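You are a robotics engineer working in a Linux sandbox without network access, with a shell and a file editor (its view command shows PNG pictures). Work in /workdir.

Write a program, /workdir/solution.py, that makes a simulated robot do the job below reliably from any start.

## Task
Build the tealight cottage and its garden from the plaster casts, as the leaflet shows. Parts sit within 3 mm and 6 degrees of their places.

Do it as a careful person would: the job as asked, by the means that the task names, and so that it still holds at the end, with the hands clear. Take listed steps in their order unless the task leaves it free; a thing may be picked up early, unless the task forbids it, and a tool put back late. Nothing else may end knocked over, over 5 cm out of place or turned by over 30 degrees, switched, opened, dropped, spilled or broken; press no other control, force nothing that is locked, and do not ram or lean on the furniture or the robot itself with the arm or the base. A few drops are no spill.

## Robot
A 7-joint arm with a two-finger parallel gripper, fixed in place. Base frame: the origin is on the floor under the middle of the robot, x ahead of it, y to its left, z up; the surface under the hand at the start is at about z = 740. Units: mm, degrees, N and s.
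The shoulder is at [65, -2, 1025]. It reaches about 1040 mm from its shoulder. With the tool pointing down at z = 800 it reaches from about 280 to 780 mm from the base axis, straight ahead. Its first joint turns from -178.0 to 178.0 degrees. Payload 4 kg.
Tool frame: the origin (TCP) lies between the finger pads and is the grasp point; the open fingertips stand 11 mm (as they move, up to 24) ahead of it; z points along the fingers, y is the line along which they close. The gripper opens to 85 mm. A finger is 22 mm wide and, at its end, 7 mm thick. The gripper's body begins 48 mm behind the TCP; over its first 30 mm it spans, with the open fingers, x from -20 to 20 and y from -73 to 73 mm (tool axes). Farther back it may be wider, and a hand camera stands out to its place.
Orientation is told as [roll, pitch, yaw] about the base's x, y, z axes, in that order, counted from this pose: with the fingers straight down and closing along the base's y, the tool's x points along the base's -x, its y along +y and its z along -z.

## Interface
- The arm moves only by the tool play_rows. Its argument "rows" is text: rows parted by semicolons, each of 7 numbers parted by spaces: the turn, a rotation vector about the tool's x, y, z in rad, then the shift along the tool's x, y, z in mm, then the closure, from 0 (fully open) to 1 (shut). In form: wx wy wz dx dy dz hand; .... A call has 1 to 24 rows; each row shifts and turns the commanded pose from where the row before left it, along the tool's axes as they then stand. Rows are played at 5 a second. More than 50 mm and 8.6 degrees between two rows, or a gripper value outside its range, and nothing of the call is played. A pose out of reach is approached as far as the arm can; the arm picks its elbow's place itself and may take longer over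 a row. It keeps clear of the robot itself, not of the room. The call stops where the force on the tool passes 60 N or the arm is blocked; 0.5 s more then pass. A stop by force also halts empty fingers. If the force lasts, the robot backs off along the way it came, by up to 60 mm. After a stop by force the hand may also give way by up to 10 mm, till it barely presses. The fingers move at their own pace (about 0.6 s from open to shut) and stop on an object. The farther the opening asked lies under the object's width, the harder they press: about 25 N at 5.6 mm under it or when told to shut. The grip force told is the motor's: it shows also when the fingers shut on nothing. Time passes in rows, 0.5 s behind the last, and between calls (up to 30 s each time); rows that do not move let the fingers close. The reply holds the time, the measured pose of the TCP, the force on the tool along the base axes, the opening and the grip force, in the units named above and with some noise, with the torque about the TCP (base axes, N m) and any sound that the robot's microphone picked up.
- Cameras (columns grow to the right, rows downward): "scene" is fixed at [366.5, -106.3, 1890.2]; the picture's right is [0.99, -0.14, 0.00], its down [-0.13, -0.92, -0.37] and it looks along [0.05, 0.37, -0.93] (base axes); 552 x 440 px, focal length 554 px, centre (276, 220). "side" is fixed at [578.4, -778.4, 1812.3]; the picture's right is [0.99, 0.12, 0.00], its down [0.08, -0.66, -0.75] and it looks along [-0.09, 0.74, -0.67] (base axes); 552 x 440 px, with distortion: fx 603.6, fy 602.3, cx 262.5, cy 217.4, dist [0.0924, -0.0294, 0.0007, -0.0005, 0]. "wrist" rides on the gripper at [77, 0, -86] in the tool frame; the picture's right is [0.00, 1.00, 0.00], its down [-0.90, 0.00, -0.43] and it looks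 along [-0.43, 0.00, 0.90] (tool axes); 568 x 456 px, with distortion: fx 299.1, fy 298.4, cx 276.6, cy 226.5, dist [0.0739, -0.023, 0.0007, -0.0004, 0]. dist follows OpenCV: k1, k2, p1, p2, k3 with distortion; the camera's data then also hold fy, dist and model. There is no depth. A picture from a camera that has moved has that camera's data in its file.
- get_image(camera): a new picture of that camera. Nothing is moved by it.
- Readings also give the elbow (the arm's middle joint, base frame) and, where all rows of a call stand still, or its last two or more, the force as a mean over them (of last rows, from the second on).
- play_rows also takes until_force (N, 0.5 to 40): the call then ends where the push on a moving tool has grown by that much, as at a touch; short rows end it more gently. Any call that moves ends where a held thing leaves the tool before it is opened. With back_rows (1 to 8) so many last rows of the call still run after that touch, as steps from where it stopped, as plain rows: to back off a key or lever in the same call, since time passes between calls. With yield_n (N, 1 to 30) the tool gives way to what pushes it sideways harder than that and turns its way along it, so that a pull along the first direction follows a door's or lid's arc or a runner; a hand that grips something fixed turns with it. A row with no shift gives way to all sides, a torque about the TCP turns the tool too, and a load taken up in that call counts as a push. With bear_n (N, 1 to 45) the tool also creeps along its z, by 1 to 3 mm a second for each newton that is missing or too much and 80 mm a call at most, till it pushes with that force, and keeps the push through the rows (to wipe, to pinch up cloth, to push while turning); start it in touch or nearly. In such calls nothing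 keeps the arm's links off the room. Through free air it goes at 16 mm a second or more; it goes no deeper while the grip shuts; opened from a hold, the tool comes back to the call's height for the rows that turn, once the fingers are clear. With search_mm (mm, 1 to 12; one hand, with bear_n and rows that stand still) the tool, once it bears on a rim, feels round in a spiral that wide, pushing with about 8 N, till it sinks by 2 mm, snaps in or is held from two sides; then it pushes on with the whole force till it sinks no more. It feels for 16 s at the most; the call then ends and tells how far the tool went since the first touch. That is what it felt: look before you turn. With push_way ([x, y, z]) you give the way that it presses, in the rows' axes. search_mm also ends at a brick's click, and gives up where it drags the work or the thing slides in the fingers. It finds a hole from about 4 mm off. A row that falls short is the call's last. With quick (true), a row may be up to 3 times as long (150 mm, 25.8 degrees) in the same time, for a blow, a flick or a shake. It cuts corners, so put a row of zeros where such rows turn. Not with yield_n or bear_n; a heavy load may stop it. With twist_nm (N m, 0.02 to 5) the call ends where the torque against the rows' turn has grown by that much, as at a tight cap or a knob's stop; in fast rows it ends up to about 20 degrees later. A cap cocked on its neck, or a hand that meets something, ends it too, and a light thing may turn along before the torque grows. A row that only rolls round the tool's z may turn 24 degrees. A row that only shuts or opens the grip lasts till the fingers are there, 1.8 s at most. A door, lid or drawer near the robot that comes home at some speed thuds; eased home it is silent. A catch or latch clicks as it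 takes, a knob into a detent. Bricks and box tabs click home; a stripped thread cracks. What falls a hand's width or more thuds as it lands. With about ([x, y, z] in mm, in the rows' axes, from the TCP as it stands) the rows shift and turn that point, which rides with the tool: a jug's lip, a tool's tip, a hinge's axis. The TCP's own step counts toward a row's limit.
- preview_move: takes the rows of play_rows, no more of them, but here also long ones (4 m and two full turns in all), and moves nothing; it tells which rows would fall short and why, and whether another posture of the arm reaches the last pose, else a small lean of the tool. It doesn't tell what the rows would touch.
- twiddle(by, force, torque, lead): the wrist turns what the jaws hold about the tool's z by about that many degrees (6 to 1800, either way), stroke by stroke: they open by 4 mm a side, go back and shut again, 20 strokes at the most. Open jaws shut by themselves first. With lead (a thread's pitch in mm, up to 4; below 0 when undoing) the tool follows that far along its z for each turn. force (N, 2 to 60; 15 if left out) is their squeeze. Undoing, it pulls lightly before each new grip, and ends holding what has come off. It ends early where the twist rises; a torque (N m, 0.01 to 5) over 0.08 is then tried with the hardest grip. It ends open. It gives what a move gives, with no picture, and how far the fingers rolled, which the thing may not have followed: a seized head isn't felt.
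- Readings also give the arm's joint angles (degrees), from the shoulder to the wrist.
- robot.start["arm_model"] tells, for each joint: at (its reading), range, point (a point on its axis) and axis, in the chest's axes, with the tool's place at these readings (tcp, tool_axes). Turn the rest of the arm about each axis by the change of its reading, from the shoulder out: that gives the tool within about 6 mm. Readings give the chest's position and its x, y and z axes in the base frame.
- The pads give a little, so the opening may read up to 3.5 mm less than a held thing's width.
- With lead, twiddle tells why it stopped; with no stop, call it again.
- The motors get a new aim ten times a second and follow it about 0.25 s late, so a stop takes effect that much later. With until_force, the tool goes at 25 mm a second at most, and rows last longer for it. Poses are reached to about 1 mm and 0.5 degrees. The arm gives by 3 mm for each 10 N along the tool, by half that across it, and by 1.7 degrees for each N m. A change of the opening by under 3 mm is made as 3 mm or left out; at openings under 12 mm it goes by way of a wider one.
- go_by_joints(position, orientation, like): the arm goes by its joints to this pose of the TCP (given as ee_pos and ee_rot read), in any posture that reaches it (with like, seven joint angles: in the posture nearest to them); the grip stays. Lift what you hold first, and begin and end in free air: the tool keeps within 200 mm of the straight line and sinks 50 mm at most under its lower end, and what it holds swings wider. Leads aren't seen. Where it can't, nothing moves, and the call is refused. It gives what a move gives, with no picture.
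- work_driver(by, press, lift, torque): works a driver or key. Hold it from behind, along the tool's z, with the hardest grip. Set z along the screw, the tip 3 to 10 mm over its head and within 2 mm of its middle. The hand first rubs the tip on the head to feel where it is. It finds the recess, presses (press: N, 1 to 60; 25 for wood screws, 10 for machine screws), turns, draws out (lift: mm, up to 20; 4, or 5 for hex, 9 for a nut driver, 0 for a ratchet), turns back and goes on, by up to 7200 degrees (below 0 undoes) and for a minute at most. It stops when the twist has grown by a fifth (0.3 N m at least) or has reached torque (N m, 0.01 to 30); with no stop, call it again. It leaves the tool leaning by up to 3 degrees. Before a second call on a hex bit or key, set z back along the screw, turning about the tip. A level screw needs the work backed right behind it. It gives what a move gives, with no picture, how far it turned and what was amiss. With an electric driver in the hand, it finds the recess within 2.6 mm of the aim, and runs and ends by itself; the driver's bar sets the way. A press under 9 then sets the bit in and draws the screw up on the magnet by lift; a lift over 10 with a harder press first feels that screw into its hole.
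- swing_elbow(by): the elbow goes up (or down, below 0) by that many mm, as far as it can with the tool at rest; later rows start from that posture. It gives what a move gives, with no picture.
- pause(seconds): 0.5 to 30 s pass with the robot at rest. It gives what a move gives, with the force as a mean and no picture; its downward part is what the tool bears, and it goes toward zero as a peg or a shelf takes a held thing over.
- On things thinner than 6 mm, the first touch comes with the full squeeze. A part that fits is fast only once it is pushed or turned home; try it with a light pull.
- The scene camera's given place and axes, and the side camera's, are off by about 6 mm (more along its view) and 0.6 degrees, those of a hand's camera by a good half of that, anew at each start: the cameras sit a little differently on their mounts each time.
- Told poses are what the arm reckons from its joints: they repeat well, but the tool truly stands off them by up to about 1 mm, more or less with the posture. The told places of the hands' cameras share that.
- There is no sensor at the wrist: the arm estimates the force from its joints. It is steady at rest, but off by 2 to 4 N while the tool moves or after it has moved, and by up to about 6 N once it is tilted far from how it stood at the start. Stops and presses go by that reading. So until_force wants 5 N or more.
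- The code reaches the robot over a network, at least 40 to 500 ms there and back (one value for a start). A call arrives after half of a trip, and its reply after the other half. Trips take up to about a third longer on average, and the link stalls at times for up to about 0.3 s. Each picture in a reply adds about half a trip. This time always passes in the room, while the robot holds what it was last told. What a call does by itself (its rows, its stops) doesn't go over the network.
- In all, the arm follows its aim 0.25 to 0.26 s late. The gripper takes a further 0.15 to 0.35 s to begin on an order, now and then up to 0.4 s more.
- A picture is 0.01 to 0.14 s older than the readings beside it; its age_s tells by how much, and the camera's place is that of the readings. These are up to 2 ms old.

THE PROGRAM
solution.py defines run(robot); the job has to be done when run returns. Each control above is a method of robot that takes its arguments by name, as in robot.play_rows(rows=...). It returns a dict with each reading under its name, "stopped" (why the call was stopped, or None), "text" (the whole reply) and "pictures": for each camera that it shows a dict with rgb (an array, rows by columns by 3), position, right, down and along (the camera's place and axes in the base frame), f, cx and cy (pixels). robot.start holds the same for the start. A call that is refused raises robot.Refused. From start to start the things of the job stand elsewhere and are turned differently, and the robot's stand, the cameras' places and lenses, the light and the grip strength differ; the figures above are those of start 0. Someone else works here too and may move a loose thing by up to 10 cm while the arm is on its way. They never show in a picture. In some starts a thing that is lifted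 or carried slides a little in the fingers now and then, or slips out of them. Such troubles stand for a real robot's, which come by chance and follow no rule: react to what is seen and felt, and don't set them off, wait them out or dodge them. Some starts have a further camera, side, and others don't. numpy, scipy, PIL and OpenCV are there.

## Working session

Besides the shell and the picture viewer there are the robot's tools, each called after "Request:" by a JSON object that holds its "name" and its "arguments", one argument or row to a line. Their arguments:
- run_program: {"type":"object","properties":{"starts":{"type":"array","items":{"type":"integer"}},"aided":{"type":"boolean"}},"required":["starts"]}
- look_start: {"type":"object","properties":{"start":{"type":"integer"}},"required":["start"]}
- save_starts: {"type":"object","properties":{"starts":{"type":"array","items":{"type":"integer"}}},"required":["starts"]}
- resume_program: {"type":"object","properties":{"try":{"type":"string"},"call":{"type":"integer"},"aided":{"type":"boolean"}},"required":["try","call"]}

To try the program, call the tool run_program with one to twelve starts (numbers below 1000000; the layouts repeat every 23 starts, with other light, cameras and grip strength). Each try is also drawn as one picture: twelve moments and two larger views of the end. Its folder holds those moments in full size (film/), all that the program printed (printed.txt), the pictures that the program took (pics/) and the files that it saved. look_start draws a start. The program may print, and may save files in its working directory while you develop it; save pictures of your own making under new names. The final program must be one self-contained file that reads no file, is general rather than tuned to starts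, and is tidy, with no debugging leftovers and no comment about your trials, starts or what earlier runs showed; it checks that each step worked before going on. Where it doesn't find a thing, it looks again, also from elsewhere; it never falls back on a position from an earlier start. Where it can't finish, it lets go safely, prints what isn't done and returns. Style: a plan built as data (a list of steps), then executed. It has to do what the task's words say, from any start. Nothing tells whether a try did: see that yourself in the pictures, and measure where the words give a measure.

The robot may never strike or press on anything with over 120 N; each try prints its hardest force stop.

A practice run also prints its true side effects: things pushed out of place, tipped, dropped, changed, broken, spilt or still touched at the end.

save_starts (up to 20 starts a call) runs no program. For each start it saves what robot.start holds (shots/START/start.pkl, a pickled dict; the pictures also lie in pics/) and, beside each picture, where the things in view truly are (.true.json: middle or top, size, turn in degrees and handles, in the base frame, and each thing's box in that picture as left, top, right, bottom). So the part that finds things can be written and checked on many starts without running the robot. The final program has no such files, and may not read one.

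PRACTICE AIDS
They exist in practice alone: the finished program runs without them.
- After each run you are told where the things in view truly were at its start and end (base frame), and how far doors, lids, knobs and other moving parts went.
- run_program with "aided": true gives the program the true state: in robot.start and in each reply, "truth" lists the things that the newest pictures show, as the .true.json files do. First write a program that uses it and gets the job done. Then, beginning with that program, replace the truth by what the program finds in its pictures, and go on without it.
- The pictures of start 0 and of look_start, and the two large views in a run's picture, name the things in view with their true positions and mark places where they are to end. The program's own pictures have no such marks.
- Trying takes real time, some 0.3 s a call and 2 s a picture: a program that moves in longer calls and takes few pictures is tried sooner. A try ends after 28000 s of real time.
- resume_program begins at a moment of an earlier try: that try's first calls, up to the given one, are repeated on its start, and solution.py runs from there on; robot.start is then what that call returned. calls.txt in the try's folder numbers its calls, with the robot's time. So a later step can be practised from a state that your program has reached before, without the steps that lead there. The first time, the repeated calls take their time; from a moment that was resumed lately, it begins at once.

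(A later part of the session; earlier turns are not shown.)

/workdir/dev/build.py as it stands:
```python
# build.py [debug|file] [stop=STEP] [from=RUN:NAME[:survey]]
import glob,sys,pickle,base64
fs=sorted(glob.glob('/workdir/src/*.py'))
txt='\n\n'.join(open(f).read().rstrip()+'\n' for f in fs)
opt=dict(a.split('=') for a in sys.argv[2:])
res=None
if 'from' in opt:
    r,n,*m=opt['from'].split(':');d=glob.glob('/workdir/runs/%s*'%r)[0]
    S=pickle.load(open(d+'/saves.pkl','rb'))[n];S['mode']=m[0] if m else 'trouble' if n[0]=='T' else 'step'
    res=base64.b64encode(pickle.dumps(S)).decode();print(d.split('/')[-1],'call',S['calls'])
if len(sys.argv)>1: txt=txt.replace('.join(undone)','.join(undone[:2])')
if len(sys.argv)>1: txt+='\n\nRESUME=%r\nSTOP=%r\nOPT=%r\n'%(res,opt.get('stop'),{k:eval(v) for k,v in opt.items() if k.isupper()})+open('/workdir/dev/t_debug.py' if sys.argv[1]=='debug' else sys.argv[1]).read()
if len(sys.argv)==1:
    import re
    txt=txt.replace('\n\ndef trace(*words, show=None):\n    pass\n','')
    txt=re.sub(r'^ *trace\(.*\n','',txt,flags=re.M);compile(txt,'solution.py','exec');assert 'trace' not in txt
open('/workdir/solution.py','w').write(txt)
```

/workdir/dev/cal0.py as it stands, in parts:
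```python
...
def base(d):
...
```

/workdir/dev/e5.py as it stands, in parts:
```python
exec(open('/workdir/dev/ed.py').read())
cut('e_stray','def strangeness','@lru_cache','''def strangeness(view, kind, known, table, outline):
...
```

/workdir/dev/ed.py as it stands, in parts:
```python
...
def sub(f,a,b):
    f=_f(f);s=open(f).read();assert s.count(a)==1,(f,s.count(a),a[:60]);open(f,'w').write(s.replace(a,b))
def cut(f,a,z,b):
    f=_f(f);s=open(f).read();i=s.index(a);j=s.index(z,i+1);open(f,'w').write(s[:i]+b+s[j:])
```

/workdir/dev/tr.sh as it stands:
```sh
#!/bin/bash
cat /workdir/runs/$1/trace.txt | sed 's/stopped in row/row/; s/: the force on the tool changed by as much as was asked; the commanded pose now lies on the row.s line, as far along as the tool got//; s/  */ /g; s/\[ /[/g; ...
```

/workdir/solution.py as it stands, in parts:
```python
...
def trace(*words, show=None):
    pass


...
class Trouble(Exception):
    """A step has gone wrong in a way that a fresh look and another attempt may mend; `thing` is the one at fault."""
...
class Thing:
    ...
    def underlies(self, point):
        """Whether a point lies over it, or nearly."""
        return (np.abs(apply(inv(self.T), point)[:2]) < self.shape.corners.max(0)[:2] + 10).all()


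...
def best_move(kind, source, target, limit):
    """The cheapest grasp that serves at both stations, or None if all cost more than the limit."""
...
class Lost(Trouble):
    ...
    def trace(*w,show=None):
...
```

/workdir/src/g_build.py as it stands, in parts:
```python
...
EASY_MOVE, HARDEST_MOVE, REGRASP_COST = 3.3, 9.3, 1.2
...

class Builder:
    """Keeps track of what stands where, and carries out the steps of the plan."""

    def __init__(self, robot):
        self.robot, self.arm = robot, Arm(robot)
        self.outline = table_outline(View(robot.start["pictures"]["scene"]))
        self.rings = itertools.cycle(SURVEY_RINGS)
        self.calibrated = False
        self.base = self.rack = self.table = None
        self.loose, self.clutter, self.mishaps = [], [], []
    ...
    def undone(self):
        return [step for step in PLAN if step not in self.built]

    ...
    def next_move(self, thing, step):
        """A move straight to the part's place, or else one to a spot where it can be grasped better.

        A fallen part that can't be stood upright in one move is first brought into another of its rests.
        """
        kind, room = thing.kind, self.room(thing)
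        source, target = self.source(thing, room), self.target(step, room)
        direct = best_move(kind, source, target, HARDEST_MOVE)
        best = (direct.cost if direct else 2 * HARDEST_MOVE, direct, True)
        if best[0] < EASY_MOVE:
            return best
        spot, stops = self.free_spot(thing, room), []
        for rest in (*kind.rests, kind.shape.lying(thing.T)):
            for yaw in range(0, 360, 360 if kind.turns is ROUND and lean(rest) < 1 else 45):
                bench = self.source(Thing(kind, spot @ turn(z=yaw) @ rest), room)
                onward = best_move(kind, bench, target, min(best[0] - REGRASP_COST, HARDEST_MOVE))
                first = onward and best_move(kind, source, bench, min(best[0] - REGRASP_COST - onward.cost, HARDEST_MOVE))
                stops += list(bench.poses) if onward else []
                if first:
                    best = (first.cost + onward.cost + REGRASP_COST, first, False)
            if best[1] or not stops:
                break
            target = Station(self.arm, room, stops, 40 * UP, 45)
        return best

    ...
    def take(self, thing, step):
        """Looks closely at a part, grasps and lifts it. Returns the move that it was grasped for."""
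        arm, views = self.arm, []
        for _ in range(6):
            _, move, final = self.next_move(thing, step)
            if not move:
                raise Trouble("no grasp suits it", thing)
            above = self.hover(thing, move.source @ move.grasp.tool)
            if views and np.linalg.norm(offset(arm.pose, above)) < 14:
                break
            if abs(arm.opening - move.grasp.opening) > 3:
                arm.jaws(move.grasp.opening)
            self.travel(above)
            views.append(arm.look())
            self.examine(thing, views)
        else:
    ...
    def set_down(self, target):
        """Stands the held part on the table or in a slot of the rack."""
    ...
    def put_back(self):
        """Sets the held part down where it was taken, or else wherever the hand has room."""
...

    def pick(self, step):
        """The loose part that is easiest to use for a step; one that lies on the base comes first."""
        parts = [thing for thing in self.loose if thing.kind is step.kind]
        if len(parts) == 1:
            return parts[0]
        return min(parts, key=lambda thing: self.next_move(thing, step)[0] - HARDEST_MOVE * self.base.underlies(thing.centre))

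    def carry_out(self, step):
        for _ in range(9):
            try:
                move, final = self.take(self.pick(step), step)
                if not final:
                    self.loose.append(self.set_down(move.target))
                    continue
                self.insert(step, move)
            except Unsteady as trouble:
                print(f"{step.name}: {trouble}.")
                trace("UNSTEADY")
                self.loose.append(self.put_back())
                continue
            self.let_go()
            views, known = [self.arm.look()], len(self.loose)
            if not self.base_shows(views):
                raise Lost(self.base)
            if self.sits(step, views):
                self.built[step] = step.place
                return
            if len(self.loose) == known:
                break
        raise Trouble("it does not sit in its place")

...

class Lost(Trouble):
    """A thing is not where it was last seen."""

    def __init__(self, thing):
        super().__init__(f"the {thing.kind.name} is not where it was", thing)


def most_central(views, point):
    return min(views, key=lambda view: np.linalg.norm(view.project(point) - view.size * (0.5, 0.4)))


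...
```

View /workdir/view/a.png

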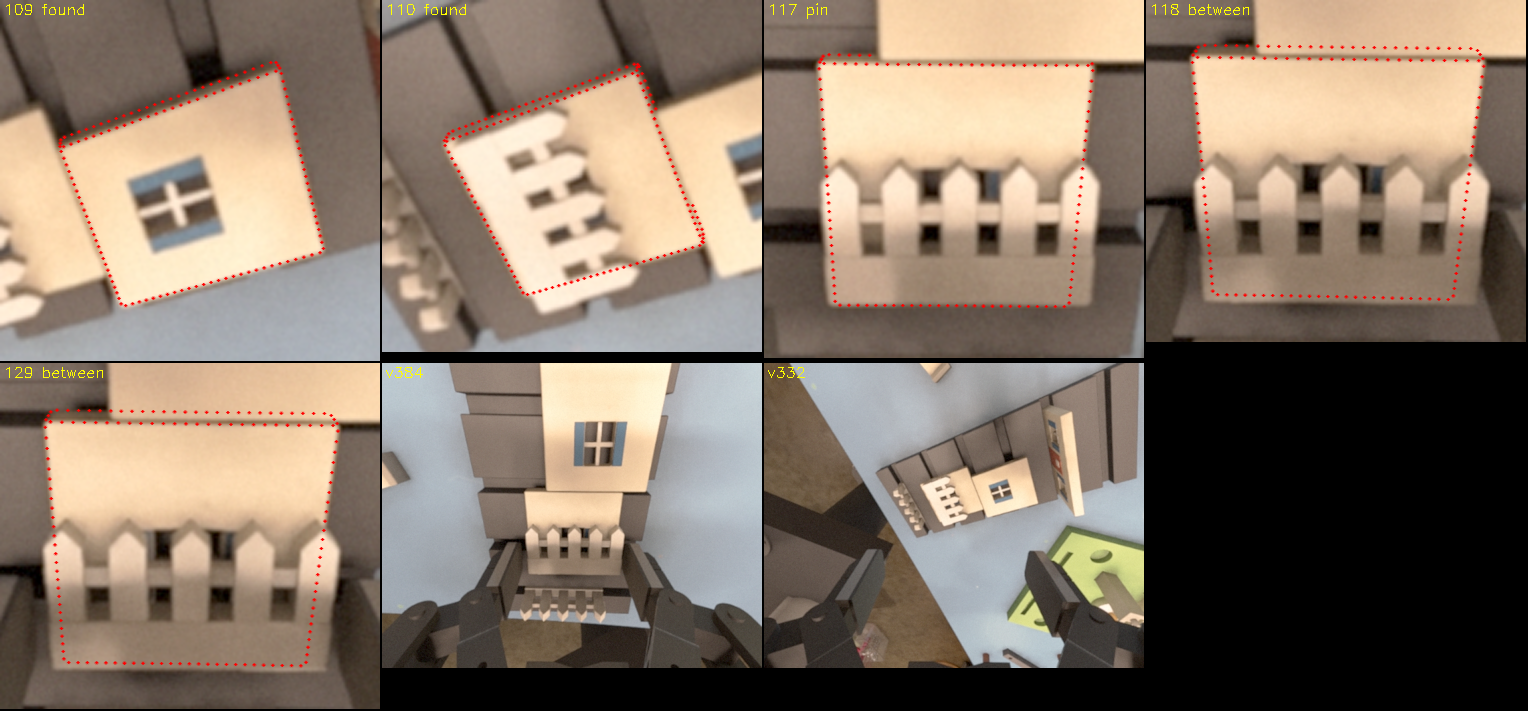

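```bash
cd /workdir && cat dev/ed.py; cat > /tmp/e1.py <<'EOF'
exec(open('/workdir/dev/ed.py').read())
sub('g_build','''        """A move straight to the part's place, or else one to a spot where it can be grasped better.

''','''        """A move straight to the part's place if its step is due, or else one to a spot where it can be grasped better.

''')
sub('g_build','''        direct = best_move(kind, source, target, HARDEST_MOVE)
''','''        direct = best_move(kind, source, target, HARDEST_MOVE) if step is self.undone()[0] else None
''')
sub('g_build','''                raise Trouble("no grasp suits it", thing)
''','''                raise Cramped("no grasp suits it", thing)
''')
sub('g_build','''class Builder:
''','''class Cramped(Trouble):
    """The hand has no room to grasp a part."""


class Lost(Trouble):
    """A thing is not where it was last seen."""

    def __init__(self, thing):
        super().__init__(f"the {thing.kind.name} is not where it was", thing)


class Builder:
''')
sub('g_build','''class Lost(Trouble):
    """A thing is not where it was last seen."""

    def __init__(self, thing):
        super().__init__(f"the {thing.kind.name} is not where it was", thing)


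def most_central''','def most_central')
cut('g_build','    def pick(self, step):','    def carry_out','''    def pick(self, step):
        """The loose part that is easiest to use for a step. One that lies on the base comes first,
        and one that has given trouble last."""
        def effort(thing):
            troubles = sum(np.linalg.norm(thing.centre - place) < 15 for place in self.mishaps)
            return self.next_move(thing, step)[0] + HARDEST_MOVE * (troubles - self.base.underlies(thing.centre))

        parts = [thing for thing in self.loose if thing.kind is step.kind]
        return min(parts, key=effort) if len(parts) > 1 else parts[0]

    def make_room(self, thing):
        """Stands the nearest of a part's neighbours that can be grasped somewhere else."""
        later = {step.kind: step for step in self.undone()[1:]}
        neighbours = [other for other in self.loose if other is not thing and other.kind in later]
        for other in sorted(neighbours, key=lambda other: np.linalg.norm(other.centre - thing.centre)):
            near = np.linalg.norm(other.centre - thing.centre) < other.shape.radius + thing.shape.radius + 25
            if near and self.next_move(other, later[other.kind])[1]:
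                trace("ROOM", other.kind.name)
                move, _ = self.take(other, later[other.kind])
                return self.loose.append(self.set_down(move.target))

''')
sub('g_build','''                self.loose.append(self.put_back())
                continue
''','''                self.loose.append(self.put_back())
                continue
            except Cramped as trouble:
                self.make_room(trouble.thing)
                raise
''')
EOF
python3 /tmp/e1.py && python3 dev/build.py debug && python3 -m py_compile solution.py && grep -n "def pick" -A26 src/g_build.py | head -60
```

```text
import glob
def _f(f): return glob.glob('/workdir/src/'+f.replace('.py','')+'*.py')[0]
def sub(f,a,b):
    f=_f(f);s=open(f).read();assert s.count(a)==1,(f,s.count(a),a[:60]);open(f,'w').write(s.replace(a,b))
def cut(f,a,z,b):
    f=_f(f);s=open(f).read();i=s.index(a);j=s.index(z,i+1);open(f,'w').write(s[:i]+b+s[j:])
518:    def pick(self, step):
519-        """The loose part that is easiest to use for a step. One that lies on the base comes first,
520-        and one that has given trouble last."""
521-        def effort(thing):
522-            troubles = sum(np.linalg.norm(thing.centre - place) < 15 for place in self.mishaps)
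523-            return self.next_move(thing, step)[0] + HARDEST_MOVE * (troubles - self.base.underlies(thing.centre))
524-
525-        parts = [thing for thing in self.loose if thing.kind is step.kind]
526-        return min(parts, key=effort) if len(parts) > 1 else parts[0]
527-
528-    def make_room(self, thing):
529-        """Stands the nearest of a part's neighbours that can be grasped somewhere else."""
530-        later = {step.kind: step for step in self.undone()[1:]}
531-        neighbours = [other for other in self.loose if other is not thing and other.kind in later]
532-        for other in sorted(neighbours, key=lambda other: np.linalg.norm(other.centre - thing.centre)):
533-            near = np.linalg.norm(other.centre - thing.centre) < other.shape.radius + thing.shape.radius + 25
534-            if near and self.next_move(other, later[other.kind])[1]:
535-                trace("ROOM", other.kind.name)
536-                move, _ = self.take(other, later[other.kind])
537-                return self.loose.append(self.set_down(move.target))
538-
539-    def carry_out(self, step):
540-        for _ in range(9):
541-            try:
542-                move, final = self.take(self.pick(step), step)
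543-                if not final:
544-                    self.loose.append(self.set_down(move.target))
```

Request:
{"name": "run_program", "arguments": {
  "starts": [36,37,38,39,40,41,42,43,44,45,46,47]
}}

```text
start 36: the program ran to its end; ended at 1113 s after 588 calls; force stops 0; side effects: none; picture: runs/034_start36/film.png
truly, at the start (base frame, mm): garden base middle [433.0, 443.0, 748.0], turned -51.0 degrees; battery tealight middle [382.0, 630.0, 757.0], turned -172.0 degrees; corner post middle [234.0, 842.0, 776.0], turned 88.0 degrees; corner post middle [111.0, 563.0, 776.0], turned 24.0 degrees; corner post middle [80.0, 699.0, 776.0], turned 31.0 degrees; corner post middle [458.0, 605.0, 776.0], turned -42.0 degrees; picket fence middle [169.0, 461.0, 764.0], turned -52.0 degrees; picket fence middle [200.0, 486.0, 764.0], turned -52.0 degrees; side wall middle [232.0, 510.0, 776.0], turned -52.0 degrees; side wall middle [263.0, 535.0, 776.0], turned -52.0 degrees; door wall middle [295.0, 559.0, 776.0], turned -52.0 degrees; window wall middle [326.0, 584.0, 776.0], turned -52.0 degrees; cottage gable middle [147.0, 628.0, 770.0], turned 24.0 degrees; roof slab middle [395.0, 248.0, 754.0], turned -71.0 degrees; chimney pot middle [745.0, 117.0, 752.0], turned 142.0 degrees; potted fir middle [775.0, 280.0, 769.0], turned -160.0 degrees
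truly, at the end (base frame, mm): garden base middle [433.0, 443.0, 748.0], turned -51.0 degrees; battery tealight middle [451.0, 458.0, 767.0], turned -178.0 degrees; corner post middle [446.0, 515.0, 783.0], turned -141.0 degrees; corner post middle [396.0, 474.0, 783.0], turned -51.0 degrees; corner post middle [457.0, 400.0, 783.0], turned 39.0 degrees; corner post middle [507.0, 440.0, 783.0], turned 129.0 degrees; picket fence middle [410.0, 366.0, 764.0], turned 129.0 degrees; picket fence middle [354.0, 435.0, 764.0], turned -51.0 degrees; side wall middle [421.0, 495.0, 784.0], turned -141.0 degrees; side wall middle [482.0, 421.0, 784.0], turned -141.0 degrees; door wall middle [426.0, 437.0, 784.0], turned -51.0 degrees; window wall middle [476.0, 478.0, 784.0], turned -51.0 degrees; cottage gable middle [421.0, 495.0, 842.0], turned -51.0 degrees; roof slab middle [426.0, 436.0, 842.0], turned -51.0 degrees; chimney pot middle [422.0, 495.0, 873.0], turned 137.0 degrees; potted fir middle [457.0, 361.0, 777.0], turned -30.0 degrees
The cottage and its garden are built.
built 20 N 19.1 presses 20

start 37: the program ran to its end; ended at 1162 s after 666 calls; force stops 0; side effects: none; picture: runs/034_start37/film.png
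truly, at the start (base frame, mm): garden base middle [391.0, 327.0, 748.0], turned -43.0 degrees; battery tealight middle [475.0, 428.0, 757.0], turned -130.0 degrees; corner post middle [384.0, 592.0, 776.0], turned 154.0 degrees; corner post middle [136.0, 510.0, 776.0], turned 59.0 degrees; corner post middle [102.0, 603.0, 776.0], turned 17.0 degrees; corner post middle [223.0, 285.0, 776.0], turned -59.0 degrees; picket fence middle [207.0, 390.0, 764.0], turned -33.0 degrees; picket fence middle [229.0, 424.0, 764.0], turned -33.0 degrees; side wall middle [251.0, 457.0, 776.0], turned -33.0 degrees; side wall middle [273.0, 491.0, 776.0], turned -33.0 degrees; door wall middle [295.0, 524.0, 776.0], turned -33.0 degrees; window wall middle [317.0, 558.0, 776.0], turned -33.0 degrees; cottage gable middle [58.0, 488.0, 770.0], turned 27.0 degrees; roof slab middle [455.0, 100.0, 754.0], turned 130.0 degrees; chimney pot middle [544.0, -67.0, 752.0], turned -153.0 degrees; potted fir middle [641.0, 78.0, 769.0], turned 85.0 degrees
truly, at the end (base frame, mm): garden base middle [391.0, 327.0, 748.0], turned -43.0 degrees; battery tealight middle [407.0, 344.0, 767.0], turned -128.0 degrees; corner post middle [420.0, 287.0, 783.0], turned 47.0 degrees; corner post middle [349.0, 353.0, 783.0], turned -43.0 degrees; corner post middle [464.0, 334.0, 783.0], turned 137.0 degrees; corner post middle [394.0, 400.0, 783.0], turned -134.0 degrees; picket fence middle [377.0, 248.0, 764.0], turned 137.0 degrees; picket fence middle [313.0, 308.0, 764.0], turned -43.0 degrees; side wall middle [442.0, 311.0, 784.0], turned 47.0 degrees; side wall middle [372.0, 376.0, 784.0], turned 46.0 degrees; door wall middle [384.0, 320.0, 784.0], turned -43.0 degrees; window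 wall middle [428.0, 367.0, 784.0], turned -43.0 degrees; cottage gable middle [372.0, 376.0, 842.0], turned -43.0 degrees; roof slab middle [384.0, 319.0, 842.0], turned -43.0 degrees; chimney pot middle [372.0, 376.0, 873.0], turned -149.0 degrees; potted fir middle [426.0, 249.0, 777.0], turned -93.0 degrees
The cottage and its garden are built.
built 20 N 22.8 presses 21

start 38: the program ran to its end; ended at 1260 s after 682 calls; force stops 0; side effects: none; picture: runs/034_start38/film.png
truly, at the start (base frame, mm): garden base middle [404.0, 330.0, 748.0], turned 41.0 degrees; battery tealight middle [508.0, 81.0, 757.0], turned 115.0 degrees; corner post middle [25.0, 666.0, 776.0], turned -51.0 degrees; corner post middle [167.0, 622.0, 776.0], turned -86.0 degrees; corner post middle [192.0, 678.0, 776.0], turned 28.0 degrees; corner post middle [342.0, 467.0, 776.0], turned 103.0 degrees; picket fence middle [134.0, 406.0, 764.0], turned -39.0 degrees; picket fence middle [160.0, 437.0, 764.0], turned -39.0 degrees; side wall middle [185.0, 468.0, 776.0], turned -39.0 degrees; side wall middle [210.0, 499.0, 776.0], turned -39.0 degrees; door wall middle [236.0, 530.0, 776.0], turned -39.0 degrees; window wall middle [261.0, 561.0, 776.0], turned -39.0 degrees; cottage gable middle [250.0, 293.0, 770.0], turned -135.0 degrees; roof slab middle [643.0, -30.0, 754.0], turned -150.0 degrees; chimney pot middle [436.0, 156.0, 752.0], turned 149.0 degrees; potted fir middle [615.0, 164.0, 769.0], turned -74.0 degrees
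truly, at the end (base frame, mm): garden base middle [404.0, 330.0, 748.0], turned 41.0 degrees; battery tealight middle [390.0, 347.0, 767.0], turned 110.0 degrees; corner post middle [332.0, 340.0, 783.0], turned -49.0 degrees; corner post middle [374.0, 291.0, 783.0], turned 41.0 degrees; corner post middle [405.0, 403.0, 783.0], turned -139.0 degrees; corner post middle [447.0, 354.0, 783.0], turned 131.0 degrees; picket fence middle [482.0, 307.0, 764.0], turned -139.0 degrees; picket fence middle [415.0, 250.0, 764.0], turned -139.0 degrees; side wall middle [426.0, 379.0, 784.0], turned -49.0 degrees; side wall middle [353.0, 316.0, 784.0], turned -49.0 degrees; door wall middle [410.0, 322.0, 784.0], turned 41.0 degrees; window wall middle [369.0, 371.0, 784.0], turned -139.0 degrees; cottage gable middle [353.0, 315.0, 842.0], turned -139.0 degrees; roof slab middle [411.0, 322.0, 842.0], turned 41.0 degrees; chimney pot middle [353.0, 316.0, 873.0], turned 144.0 degrees; potted fir middle [485.0, 356.0, 777.0], turned -78.0 degrees
left chimney pot: the chimney pot is not where it was.
The cottage and its garden are built.
built 20 N 23.4 presses 20

start 39: the program ran to its end; ended at 1162 s after 655 calls; force stops 0; side effects: none; picture: runs/034_start39/film.png
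truly, at the start (base frame, mm): garden base middle [387.0, 411.0, 748.0], turned -49.0 degrees; battery tealight middle [536.0, 49.0, 757.0], turned 118.0 degrees; corner post middle [380.0, 628.0, 776.0], turned 158.0 degrees; corner post middle [216.0, 307.0, 776.0], turned -177.0 degrees; corner post middle [78.0, 626.0, 776.0], turned 88.0 degrees; corner post middle [121.0, 710.0, 776.0], turned -154.0 degrees; picket fence middle [108.0, 457.0, 764.0], turned -46.0 degrees; picket fence middle [136.0, 485.0, 764.0], turned -46.0 degrees; side wall middle [165.0, 513.0, 776.0], turned -46.0 degrees; side wall middle [193.0, 541.0, 776.0], turned -46.0 degrees; door wall middle [222.0, 569.0, 776.0], turned -46.0 degrees; window wall middle [251.0, 597.0, 776.0], turned -46.0 degrees; cottage gable middle [3.0, 556.0, 770.0], turned -151.0 degrees; roof slab middle [438.0, 140.0, 754.0], turned -39.0 degrees; chimney pot middle [541.0, 172.0, 752.0], turned 105.0 degrees; potted fir middle [338.0, 208.0, 769.0], turned 70.0 degrees
truly, at the end (base frame, mm): garden base middle [387.0, 411.0, 748.0], turned -49.0 degrees; battery tealight middle [405.0, 425.0, 767.0], turned 112.0 degrees; corner post middle [411.0, 368.0, 783.0], turned 41.0 degrees; corner post middle [460.0, 411.0, 783.0], turned 130.0 degrees; corner post middle [349.0, 442.0, 783.0], turned -50.0 degrees; corner post middle [398.0, 483.0, 783.0], turned -140.0 degrees; picket fence middle [365.0, 334.0, 764.0], turned 131.0 degrees; picket fence middle [308.0, 401.0, 764.0], turned 131.0 degrees; side wall middle [373.0, 463.0, 784.0], turned -139.0 degrees; side wall middle [435.0, 389.0, 784.0], turned -139.0 degrees; door wall middle [381.0, 404.0, 784.0], turned -50.0 degrees;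 window wall middle [430.0, 447.0, 784.0], turned -49.0 degrees; cottage gable middle [436.0, 389.0, 842.0], turned 130.0 degrees; roof slab middle [379.0, 405.0, 842.0], turned -50.0 degrees; chimney pot middle [436.0, 389.0, 873.0], turned 101.0 degrees; potted fir middle [413.0, 330.0, 777.0], turned -23.0 degrees
The cottage and its garden are built.
built 20 N 28.9 presses 20

start 40: the program ran to its end; ended at 1008 s after 612 calls; force stops 0; side effects: none; picture: runs/034_start40/film.png
truly, at the start (base frame, mm): garden base middle [452.0, 225.0, 748.0], turned -133.0 degrees; battery tealight middle [669.0, 271.0, 757.0], turned -16.0 degrees; corner post middle [286.0, 450.0, 776.0], turned -14.0 degrees; corner post middle [519.0, 355.0, 776.0], turned -107.0 degrees; corner post middle [600.0, 305.0, 776.0], turned -88.0 degrees; corner post middle [504.0, 482.0, 776.0], turned -29.0 degrees; picket fence middle [282.0, 289.0, 764.0], turned -43.0 degrees; picket fence middle [309.0, 318.0, 764.0], turned -43.0 degrees; side wall middle [336.0, 348.0, 776.0], turned -43.0 degrees; side wall middle [363.0, 377.0, 776.0], turned -43.0 degrees; door wall middle [391.0, 406.0, 776.0], turned -43.0 degrees; window wall middle [418.0, 435.0, 776.0], turned -43.0 degrees; cottage gable middle [233.0, 259.0, 770.0], turned 44.0 degrees; roof slab middle [563.0, 21.0, 754.0], turned 105.0 degrees; chimney pot middle [776.0, 3.0, 752.0], turned 89.0 degrees; potted fir middle [653.0, -88.0, 769.0], turned -14.0 degrees
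truly, at the end (base frame, mm): garden base middle [452.0, 225.0, 748.0], turned -133.0 degrees; battery tealight middle [469.0, 209.0, 767.0], turned -13.0 degrees; corner post middle [525.0, 222.0, 783.0], turned 137.0 degrees; corner post middle [478.0, 266.0, 783.0], turned -133.0 degrees; corner post middle [459.0, 152.0, 783.0], turned 47.0 degrees; corner post middle [412.0, 196.0, 783.0], turned -44.0 degrees; picket fence middle [373.0, 239.0, 764.0], turned 47.0 degrees; picket fence middle [433.0, 303.0, 764.0], turned 47.0 degrees; side wall middle [435.0, 174.0, 784.0], turned -44.0 degrees; side wall middle [502.0, 244.0, 784.0], turned 136.0 degrees; door wall middle [446.0, 231.0, 784.0], turned -133.0 degrees; window wall middle [492.0, 187.0, 784.0], turned -133.0 degrees; cottage gable middle [436.0, 174.0, 842.0], turned 47.0 degrees; roof slab middle [445.0, 232.0, 842.0], turned -133.0 degrees; chimney pot middle [436.0, 175.0, 873.0], turned 91.0 degrees; potted fir middle [375.0, 191.0, 777.0], turned -13.0 degrees
The cottage and its garden are built.
built 20 N 19.7 presses 21

start 41: the program ran to its end; ended at 1470 s after 772 calls; force stops 0; side effects: none; picture: runs/034_start41/film.png
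truly, at the start (base frame, mm): garden base middle [451.0, 343.0, 748.0], turned -41.0 degrees; battery tealight middle [291.0, 271.0, 757.0], turned -89.0 degrees; corner post middle [351.0, 235.0, 776.0], turned 32.0 degrees; corner post middle [185.0, 565.0, 776.0], turned -1.0 degrees; corner post middle [439.0, 555.0, 776.0], turned -142.0 degrees; corner post middle [138.0, 489.0, 776.0], turned 113.0 degrees; picket fence middle [226.0, 403.0, 764.0], turned -50.0 degrees; picket fence middle [257.0, 429.0, 764.0], turned -50.0 degrees; side wall middle [288.0, 454.0, 776.0], turned -50.0 degrees; side wall middle [319.0, 480.0, 776.0], turned -50.0 degrees; door wall middle [350.0, 505.0, 776.0], turned -50.0 degrees; window wall middle [381.0, 531.0, 776.0], turned -50.0 degrees; cottage gable middle [51.0, 511.0, 770.0], turned 51.0 degrees; roof slab middle [401.0, 145.0, 754.0], turned -14.0 degrees; chimney pot middle [792.0, 78.0, 752.0], turned 7.0 degrees; potted fir middle [770.0, 25.0, 769.0], turned -152.0 degrees
truly, at the end (base frame, mm): garden base middle [451.0, 343.0, 748.0], turned -41.0 degrees; battery tealight middle [466.0, 361.0, 767.0], turned -86.0 degrees; corner post middle [452.0, 415.0, 783.0], turned -131.0 degrees; corner post middle [410.0, 368.0, 783.0], turned -41.0 degrees; corner post middle [482.0, 304.0, 783.0], turned 48.0 degrees; corner post middle [524.0, 352.0, 783.0], turned 138.0 degrees; picket fence middle [441.0, 263.0, 764.0], turned 138.0 degrees; picket fence middle [374.0, 321.0, 764.0], turned -41.0 degrees; side wall middle [431.0, 391.0, 784.0], turned -131.0 degrees; side wall middle [502.0, 328.0, 784.0], turned 49.0 degrees; door wall middle [446.0, 336.0, 784.0], turned -41.0 degrees; window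 wall middle [488.0, 384.0, 784.0], turned -41.0 degrees; cottage gable middle [431.0, 392.0, 842.0], turned -42.0 degrees; roof slab middle [444.0, 335.0, 842.0], turned -42.0 degrees; chimney pot middle [503.0, 328.0, 873.0], turned 10.0 degrees; potted fir middle [489.0, 266.0, 777.0], turned 32.0 degrees
back left post: it has shifted in the fingers.
right gable: the arm stopped: stopped in row 8: the held thing left the tool; the commanded pose is now the measured one.
right fence: it has shifted in the fingers.
The cottage and its garden are built.
built 20 N 22.9 presses 21

start 42: the program ran to its end; ended at 1228 s after 702 calls; force stops 0; side effects: none; picture: runs/034_start42/film.png
truly, at the start (base frame, mm): garden base middle [353.0, 249.0, 748.0], turned 130.0 degrees; battery tealight middle [706.0, -16.0, 757.0], turned -82.0 degrees; corner post middle [220.0, 555.0, 776.0], turned 167.0 degrees; corner post middle [135.0, 540.0, 776.0], turned 145.0 degrees; corner post middle [51.0, 468.0, 776.0], turned -20.0 degrees; corner post middle [185.0, 695.0, 776.0], turned -150.0 degrees; picket fence middle [204.0, 359.0, 764.0], turned -38.0 degrees; picket fence middle [229.0, 390.0, 764.0], turned -38.0 degrees; side wall middle [253.0, 422.0, 776.0], turned -38.0 degrees; side wall middle [278.0, 453.0, 776.0], turned -38.0 degrees; door wall middle [303.0, 485.0, 776.0], turned -38.0 degrees; window wall middle [327.0, 517.0, 776.0], turned -38.0 degrees; cottage gable middle [451.0, 536.0, 770.0], turned -140.0 degrees; roof slab middle [546.0, 338.0, 754.0], turned -89.0 degrees; chimney pot middle [769.0, 52.0, 752.0], turned -99.0 degrees; potted fir middle [656.0, 127.0, 769.0], turned -127.0 degrees
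truly, at the end (base frame, mm): garden base middle [353.0, 249.0, 748.0], turned 130.0 degrees; battery tealight middle [337.0, 234.0, 767.0], turned 42.0 degrees; corner post middle [343.0, 177.0, 783.0], turned 40.0 degrees; corner post middle [329.0, 292.0, 783.0], turned -140.0 degrees; corner post middle [392.0, 218.0, 783.0], turned 130.0 degrees; corner post middle [280.0, 250.0, 783.0], turned -50.0 degrees; picket fence middle [376.0, 326.0, 764.0], turned -49.0 degrees; picket fence middle [433.0, 259.0, 764.0], turned -50.0 degrees; side wall middle [367.0, 198.0, 784.0], turned -140.0 degrees; side wall middle [304.0, 271.0, 784.0], turned 41.0 degrees; door wall middle [360.0, 256.0, 784.0], turned -50.0 degrees; window wall middle [312.0, 213.0, 784.0], turned -50.0 degrees; cottage gable middle [367.0, 198.0, 842.0], turned -50.0 degrees; roof slab middle [310.0, 213.0, 842.0], turned -50.0 degrees; chimney pot middle [305.0, 270.0, 873.0], turned -103.0 degrees; potted fir middle [430.0, 211.0, 777.0], turned 138.0 degrees
The cottage and its garden are built.
built 20 N 22.8 presses 20

start 43: the program ran to its end; ended at 1416 s after 727 calls; force stops 0; side effects: none; picture: runs/034_start43/film.png
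truly, at the start (base frame, mm): garden base middle [594.0, 180.0, 748.0], turned -89.0 degrees; battery tealight middle [694.0, -245.0, 757.0], turned 27.0 degrees; corner post middle [464.0, 524.0, 776.0], turned -157.0 degrees; corner post middle [521.0, 645.0, 776.0], turned 123.0 degrees; corner post middle [394.0, 185.0, 776.0], turned 150.0 degrees; corner post middle [453.0, 454.0, 776.0], turned 97.0 degrees; picket fence middle [390.0, 363.0, 764.0], turned -92.0 degrees; picket fence middle [430.0, 361.0, 764.0], turned -92.0 degrees; side wall middle [470.0, 359.0, 776.0], turned -92.0 degrees; side wall middle [510.0, 358.0, 776.0], turned -92.0 degrees; door wall middle [550.0, 356.0, 776.0], turned -92.0 degrees; window wall middle [590.0, 354.0, 776.0], turned -92.0 degrees; cottage gable middle [689.0, 404.0, 770.0], turned 72.0 degrees; roof slab middle [611.0, -14.0, 754.0], turned 128.0 degrees; chimney pot middle [617.0, -190.0, 752.0], turned -88.0 degrees; potted fir middle [428.0, -291.0, 769.0], turned -127.0 degrees
truly, at the end (base frame, mm): garden base middle [594.0, 180.0, 748.0], turned -89.0 degrees; battery tealight middle [618.0, 181.0, 767.0], turned 28.0 degrees; corner post middle [586.0, 132.0, 783.0], turned 1.0 degrees; corner post middle [649.0, 229.0, 783.0], turned -180.0 degrees; corner post middle [650.0, 133.0, 783.0], turned 91.0 degrees; corner post middle [585.0, 228.0, 783.0], turned -89.0 degrees; picket fence middle [528.0, 136.0, 764.0], turned -89.0 degrees; picket fence middle [527.0, 223.0, 764.0], turned 91.0 degrees; side wall middle [617.0, 229.0, 784.0], turned -179.0 degrees; side wall middle [618.0, 132.0, 784.0], turned -179.0 degrees; door wall middle [585.0, 180.0, 784.0], turned -90.0 degrees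; window wall middle [649.0, 180.0, 784.0], turned -89.0 degrees; cottage gable middle [618.0, 132.0, 842.0], turned 91.0 degrees; roof slab middle [651.0, 179.0, 842.0], turned 91.0 degrees; chimney pot middle [617.0, 229.0, 873.0], turned -87.0 degrees; potted fir middle [560.0, 258.0, 777.0], turned -126.0 degrees
The cottage and its garden are built.
built 20 N 32.7 presses 20

start 44: the program ran to its end; ended at 1280 s after 660 calls; force stops 0; side effects: none; picture: runs/034_start44/film.png
truly, at the start (base frame, mm): garden base middle [455.0, 351.0, 748.0], turned -78.0 degrees; battery tealight middle [667.0, 41.0, 757.0], turned -148.0 degrees; corner post middle [251.0, 303.0, 776.0], turned 109.0 degrees; corner post middle [52.0, 508.0, 776.0], turned -154.0 degrees; corner post middle [136.0, 653.0, 776.0], turned 148.0 degrees; corner post middle [259.0, 729.0, 776.0], turned -173.0 degrees; picket fence middle [172.0, 376.0, 764.0], turned -41.0 degrees; picket fence middle [199.0, 406.0, 764.0], turned -41.0 degrees; side wall middle [225.0, 436.0, 776.0], turned -41.0 degrees; side wall middle [252.0, 466.0, 776.0], turned -41.0 degrees; door wall middle [278.0, 496.0, 776.0], turned -41.0 degrees; window wall middle [305.0, 526.0, 776.0], turned -41.0 degrees; cottage gable middle [106.0, 530.0, 770.0], turned -116.0 degrees; roof slab middle [690.0, 164.0, 754.0], turned -50.0 degrees; chimney pot middle [444.0, 83.0, 752.0], turned -160.0 degrees; potted fir middle [566.0, 24.0, 769.0], turned 134.0 degrees
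truly, at the end (base frame, mm): garden base middle [455.0, 351.0, 748.0], turned -78.0 degrees; battery tealight middle [478.0, 356.0, 767.0], turned -151.0 degrees; corner post middle [519.0, 316.0, 783.0], turned 102.0 degrees; corner post middle [456.0, 302.0, 783.0], turned 13.0 degrees; corner post middle [436.0, 396.0, 783.0], turned -78.0 degrees; corner post middle [499.0, 410.0, 783.0], turned -168.0 degrees; picket fence middle [398.0, 294.0, 764.0], turned 102.0 degrees; picket fence middle [380.0, 380.0, 764.0], turned 102.0 degrees; side wall middle [488.0, 309.0, 784.0], turned -168.0 degrees; side wall middle [467.0, 403.0, 784.0], turned -168.0 degrees; door wall middle [446.0, 349.0, 784.0], turned -78.0 degrees; window wall middle [508.0, 363.0, 784.0], turned 102.0 degrees; cottage gable middle [488.0, 309.0, 842.0], turned 102.0 degrees; roof slab middle [445.0, 349.0, 842.0], turned -78.0 degrees; chimney pot middle [488.0, 309.0, 873.0], turned -163.0 degrees; potted fir middle [406.0, 421.0, 777.0], turned -33.0 degrees
left gable: it has shifted in the fingers.
front slab: it has shifted in the fingers.
The cottage and its garden are built.
built 20 N 19.0 presses 20

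start 45: the program ran to its end; ended at 1158 s after 612 calls; force stops 0; side effects: none; picture: runs/034_start45/film.png
truly, at the start (base frame, mm): garden base middle [441.0, 295.0, 748.0], turned -70.0 degrees; battery tealight middle [599.0, 168.0, 757.0], turned 50.0 degrees; corner post middle [487.0, 544.0, 776.0], turned -12.0 degrees; corner post middle [150.0, 698.0, 776.0], turned -22.0 degrees; corner post middle [466.0, 501.0, 776.0], turned -65.0 degrees; corner post middle [166.0, 535.0, 776.0], turned 173.0 degrees; picket fence middle [184.0, 346.0, 764.0], turned -40.0 degrees; picket fence middle [210.0, 376.0, 764.0], turned -40.0 degrees; side wall middle [236.0, 407.0, 776.0], turned -40.0 degrees; side wall middle [262.0, 437.0, 776.0], turned -40.0 degrees; door wall middle [288.0, 468.0, 776.0], turned -40.0 degrees; window wall middle [314.0, 498.0, 776.0], turned -40.0 degrees; cottage gable middle [68.0, 509.0, 770.0], turned 131.0 degrees; roof slab middle [710.0, -68.0, 754.0], turned -139.0 degrees; chimney pot middle [865.0, 94.0, 752.0], turned 148.0 degrees; potted fir middle [637.0, -27.0, 769.0], turned 102.0 degrees
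truly, at the end (base frame, mm): garden base middle [441.0, 295.0, 748.0], turned -70.0 degrees; battery tealight middle [463.0, 303.0, 767.0], turned 56.0 degrees; corner post middle [509.0, 269.0, 783.0], turned 110.0 degrees; corner post middle [477.0, 360.0, 783.0], turned -160.0 degrees; corner post middle [449.0, 247.0, 783.0], turned 20.0 degrees; corner post middle [417.0, 337.0, 783.0], turned -71.0 degrees; picket fence middle [393.0, 231.0, 764.0], turned 110.0 degrees; picket fence middle [363.0, 314.0, 764.0], turned 110.0 degrees; side wall middle [479.0, 258.0, 784.0], turned -160.0 degrees; side wall middle [447.0, 348.0, 784.0], turned 20.0 degrees; door wall middle [433.0, 292.0, 784.0], turned 110.0 degrees; window wall middle [493.0, 314.0, 784.0], turned 110.0 degrees; cottage gable middle [480.0, 258.0, 842.0], turned 110.0 degrees; roof slab middle [495.0, 314.0, 842.0], turned 110.0 degrees; chimney pot middle [480.0, 259.0, 873.0], turned 138.0 degrees; potted fir middle [437.0, 211.0, 777.0], turned -73.0 degrees
The cottage and its garden are built.
built 20 N 16.6 presses 20

start 46: the program ran to its end; ended at 1260 s after 728 calls; force stops 0; side effects: none; picture: runs/034_start46/film.png
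truly, at the start (base frame, mm): garden base middle [398.0, 271.0, 748.0], turned -106.0 degrees; battery tealight middle [620.0, 233.0, 757.0], turned -88.0 degrees; corner post middle [326.0, 112.0, 776.0], turned -40.0 degrees; corner post middle [250.0, 188.0, 776.0], turned 152.0 degrees; corner post middle [526.0, 398.0, 776.0], turned -84.0 degrees; corner post middle [74.0, 480.0, 776.0], turned 148.0 degrees; picket fence middle [180.0, 322.0, 764.0], turned -45.0 degrees; picket fence middle [209.0, 350.0, 764.0], turned -45.0 degrees; side wall middle [237.0, 378.0, 776.0], turned -45.0 degrees; side wall middle [265.0, 407.0, 776.0], turned -45.0 degrees; door wall middle [293.0, 435.0, 776.0], turned -45.0 degrees; window wall middle [322.0, 463.0, 776.0], turned -45.0 degrees; cottage gable middle [-9.0, 564.0, 770.0], turned -60.0 degrees; roof slab middle [801.0, 61.0, 754.0], turned -47.0 degrees; chimney pot middle [569.0, 205.0, 752.0], turned -111.0 degrees; potted fir middle [576.0, 1.0, 769.0], turned -29.0 degrees
truly, at the end (base frame, mm): garden base middle [398.0, 271.0, 748.0], turned -106.0 degrees; battery tealight middle [420.0, 264.0, 767.0], turned -89.0 degrees; corner post middle [464.0, 301.0, 783.0], turned 164.0 degrees; corner post middle [437.0, 209.0, 783.0], turned 74.0 degrees; corner post middle [402.0, 319.0, 783.0], turned -106.0 degrees; corner post middle [375.0, 227.0, 783.0], turned -16.0 degrees; picket fence middle [321.0, 247.0, 764.0], turned 74.0 degrees; picket fence middle [346.0, 332.0, 764.0], turned 74.0 degrees; side wall middle [407.0, 218.0, 784.0], turned -16.0 degrees; side wall middle [432.0, 310.0, 784.0], turned -16.0 degrees; door wall middle [389.0, 273.0, 784.0], turned -106.0 degrees; window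 wall middle [451.0, 254.0, 784.0], turned 74.0 degrees; cottage gable middle [407.0, 218.0, 842.0], turned -106.0 degrees; roof slab middle [452.0, 255.0, 842.0], turned 74.0 degrees; chimney pot middle [433.0, 311.0, 873.0], turned -111.0 degrees; potted fir middle [388.0, 354.0, 777.0], turned 135.0 degrees
The cottage and its garden are built.
built 20 N 30.2 presses 20

start 47: the program ran to its end; ended at 1180 s after 695 calls; force stops 0; side effects: none; picture: runs/034_start47/film.png
truly, at the start (base frame, mm): garden base middle [417.0, 394.0, 748.0], turned -124.0 degrees; battery tealight middle [297.0, 272.0, 757.0], turned 37.0 degrees; corner post middle [24.0, 613.0, 776.0], turned 125.0 degrees; corner post middle [361.0, 574.0, 776.0], turned -137.0 degrees; corner post middle [279.0, 322.0, 776.0], turned 62.0 degrees; corner post middle [122.0, 636.0, 776.0], turned 146.0 degrees; picket fence middle [180.0, 392.0, 764.0], turned -45.0 degrees; picket fence middle [209.0, 421.0, 764.0], turned -45.0 degrees; side wall middle [237.0, 449.0, 776.0], turned -45.0 degrees; side wall middle [265.0, 477.0, 776.0], turned -45.0 degrees; door wall middle [293.0, 506.0, 776.0], turned -45.0 degrees; window wall middle [322.0, 534.0, 776.0], turned -45.0 degrees; cottage gable middle [116.0, 529.0, 770.0], turned 85.0 degrees; roof slab middle [458.0, 134.0, 754.0], turned 137.0 degrees; chimney pot middle [629.0, 159.0, 752.0], turned 159.0 degrees; potted fir middle [672.0, 33.0, 769.0], turned 102.0 degrees
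truly, at the end (base frame, mm): garden base middle [417.0, 394.0, 748.0], turned -124.0 degrees; battery tealight middle [436.0, 381.0, 767.0], turned 34.0 degrees; corner post middle [489.0, 404.0, 783.0], turned 146.0 degrees; corner post middle [436.0, 324.0, 783.0], turned 56.0 degrees; corner post middle [382.0, 359.0, 783.0], turned -33.0 degrees; corner post middle [435.0, 439.0, 783.0], turned -124.0 degrees; picket fence middle [336.0, 395.0, 764.0], turned 56.0 degrees; picket fence middle [385.0, 468.0, 764.0], turned 56.0 degrees; side wall middle [409.0, 341.0, 784.0], turned -34.0 degrees; side wall middle [462.0, 422.0, 784.0], turned -33.0 degrees; door wall middle [409.0, 399.0, 784.0], turned -124.0 degrees; window wall middle [463.0, 364.0, 784.0], turned -123.0 degrees; cottage gable middle [462.0, 421.0, 842.0], turned 56.0 degrees; roof slab middle [408.0, 400.0, 842.0], turned -123.0 degrees; chimney pot middle [463.0, 421.0, 873.0], turned 155.0 degrees; potted fir middle [346.0, 348.0, 777.0], turned 98.0 degrees
door wall: the arm stopped: stopped in row 6: the held thing left the tool; the commanded pose is now the measured one.
right gable: it has shifted in the fingers.
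The cottage and its garden are built.
built 20 N 24.0 presses 20
```

```bash
cd /workdir; cat dev/ev.sh; ls runs/034_start41; ls dev; bash dev/ev.sh 034 | head -40
```

```text
#!/bin/bash
# events of all runs with this number
for d in /workdir/runs/$1*; do b=$(basename $d); echo "== $b"; /workdir/dev/tr.sh $b | sed 's/  */ /g; s/\[ /[/g; s/ \]/]/g' | awk '/^STEP/{s=$0;n=0} /^pressed/{n++} /^(TROUBLE|SOUND|STOP|SLID|UNSTEADY|felt|Traceback|cpu)/||/hold SLID/||(/^pressed/&&n>1)||(/^grasp/&&($NF>0||$(NF-1)>0)){if(s)print s; s=""; print "   " substr($0,1,130)}'; done
calls.pkl
calls.txt
film
film.png
log.pkl
pics
printed.txt
saves.pkl
shows.pkl
solution.py
trace.txt
build.py
cache_fallen_0_0.pkl
cache_fallen_0_1.pkl
cache_fallen_0_2.pkl
cache_fallen_0_3.pkl
cache_fallen_1_0.pkl
cache_fallen_1_1.pkl
cache_fallen_1_2.pkl
cache_fallen_1_3.pkl
cache_fallen_2_0.pkl
cache_fallen_2_1.pkl
cache_fallen_2_2.pkl
cache_fallen_2_3.pkl
cache_fallen_3_0.pkl
cache_fallen_3_1.pkl
cache_fallen_3_2.pkl
cache_fallen_3_3.pkl
cache_fallen_4_0.pkl
cache_fallen_4_1.pkl
cache_fallen_4_2.pkl
cache_fallen_4_3.pkl
cache_fallen_5_0.pkl
cache_fallen_5_1.pkl
cache_fallen_5_2.pkl
cache_fallen_5_3.pkl
cache_fallen_6_0.pkl
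cache_fallen_6_1.pkl
cache_fallen_6_2.pkl
cache_fallen_7_0.pkl
cache_fallen_7_1.pkl
cache_fallen_7_2.pkl
cache_fallen_7_3.pkl
cache_fallen_8_0.pkl
cache_fallen_8_1.pkl
cache_fallen_8_2.pkl
cache_fallen_9_0.pkl
cache_fallen_9_1.pkl
cache_fallen_9_2.pkl
cache_fallen_9_3.pkl
cache_fallen_x_0.pkl
cache_fallen_x_1.pkl
cal0.py
cal1.py
cal2.py
cal3.py
cl.py
clean_before_stray.py
corr0.pkl
corr4.pkl
e1.py
e2.py
e3.py
e4.py
e5.py
ed.py
eps.py
ev.sh
fall.py
fall.sh
fplan.py
geo.py
good_027.py
hand0.py
last_debug.py
lg.py
lib.py
mont.py
mv.py
off.py
posts.pkl
posts.py
posts2.py
posts3.py
q1.py
q2.py
q3.py
q4.py
q5.py
q6.py
rec.sh
s1.py
s2.py
s3.py
s4.py
s5.py
s6.py
sh.py
show.py
slipouts.py
src_before_stray
t_debug.py
t_fine.py
t_fine2.py
t_survey.py
t_x.py
tr.sh
x1.py
x10.py
x2.py
x3.py
x4.py
x5.py
x6.py
x7.py
x8.py
x9.py
== 034_start36
STEP back slab @359
   grasp True 2.1 22 lean 30 8 tips 0 38
STEP front slab @386
   grasp True 2.2 22 lean 30 8 tips 0 38
STEP right fir @544
   [216/169] hold SLID 0.77 [0.65 0.88 0.76] [-0.1 1. 0.] [0.02 0.16 -0. -0.05 -0.02 0.]
   cpu 117
== 034_start37
STEP back right post @139
   [31/50] hold SLID 0.8 [0.5 0.76 0.79] [-0.1 1.7 -0.5] [0.05 -0.04 -0.03 -0.16 -0.06 0.05]
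STEP left wall @226
   [69/76] hold SLID 0.93 [0.95 1.1 0.97] [0. -1. 0.] [-0.03 0.24 0. 0.08 -0.01 -0.08]
STEP right gable @320
   [120/103] hold SLID 0.7 [0.72 0.74 0.61] [0.3 0.7 0.] [0.28 0.17 -0.01 -0.03 0.09 -0.07]
STEP back slab @380
   grasp True 2.8 22 lean 30 8 tips 0 38
STEP front slab @417
   grasp True 2.4 22 lean 30 8 tips 0 38
STEP right fence @551
   [234/169] hold SLID 0.9 [0.63 0.66 0.81] [-1.1 2.8 2.] [-0.02 0.24 -0.01 0.02 0.01 -0.07]
   pressed row 6 [0.6 0.4 3.5] [0.28 0.03 7.14] depth 7.8
   STOP @586 row 2: it sank and bears again, or is held from two sides; the commanded pose is now the measured one
   felt row 2: it sank and bears again, or is held from two sides; the commanded pose is now the measured one [0.2 -2.3 1.7] [-2.39 -
STEP left fir @590
   [247/182] hold SLID 0.78 [0.16 0.92 0.78] [-0. 4. 0.] [0.03 -0.15 -0.02 0.04 0.02 0.]
STEP right fir @620
   cpu 112
== 034_start38
STEP back right post @127
   [25/44] hold SLID 0.75 [0.83 0.87 0.78] [0. 1. 0.] [0.08 0.1 -0.04 0. 0.01 -0.04]
STEP back slab @390
   grasp True 2.2 22 lean 20 18 tips 0 38
STEP front slab @420
   grasp True 2.3 22 lean 30 8 tips 0 38
   [197/134] hold SLID 0.87 [1.09 1.11] [0.1 1. 0.] [0.19 0.11 0.03 0.02 -0.07 -0.15]
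STEP left chimney pot @451
   TROUBLE the chimney pot is not where it was T0 @463
STEP left fence @556
   [244/177] hold SLID 0.86 [0.32 0.97 0.84] [0. 3.5 0.] [0.09 0.17 -0.04 0.07 -0.04 -0.08]
```

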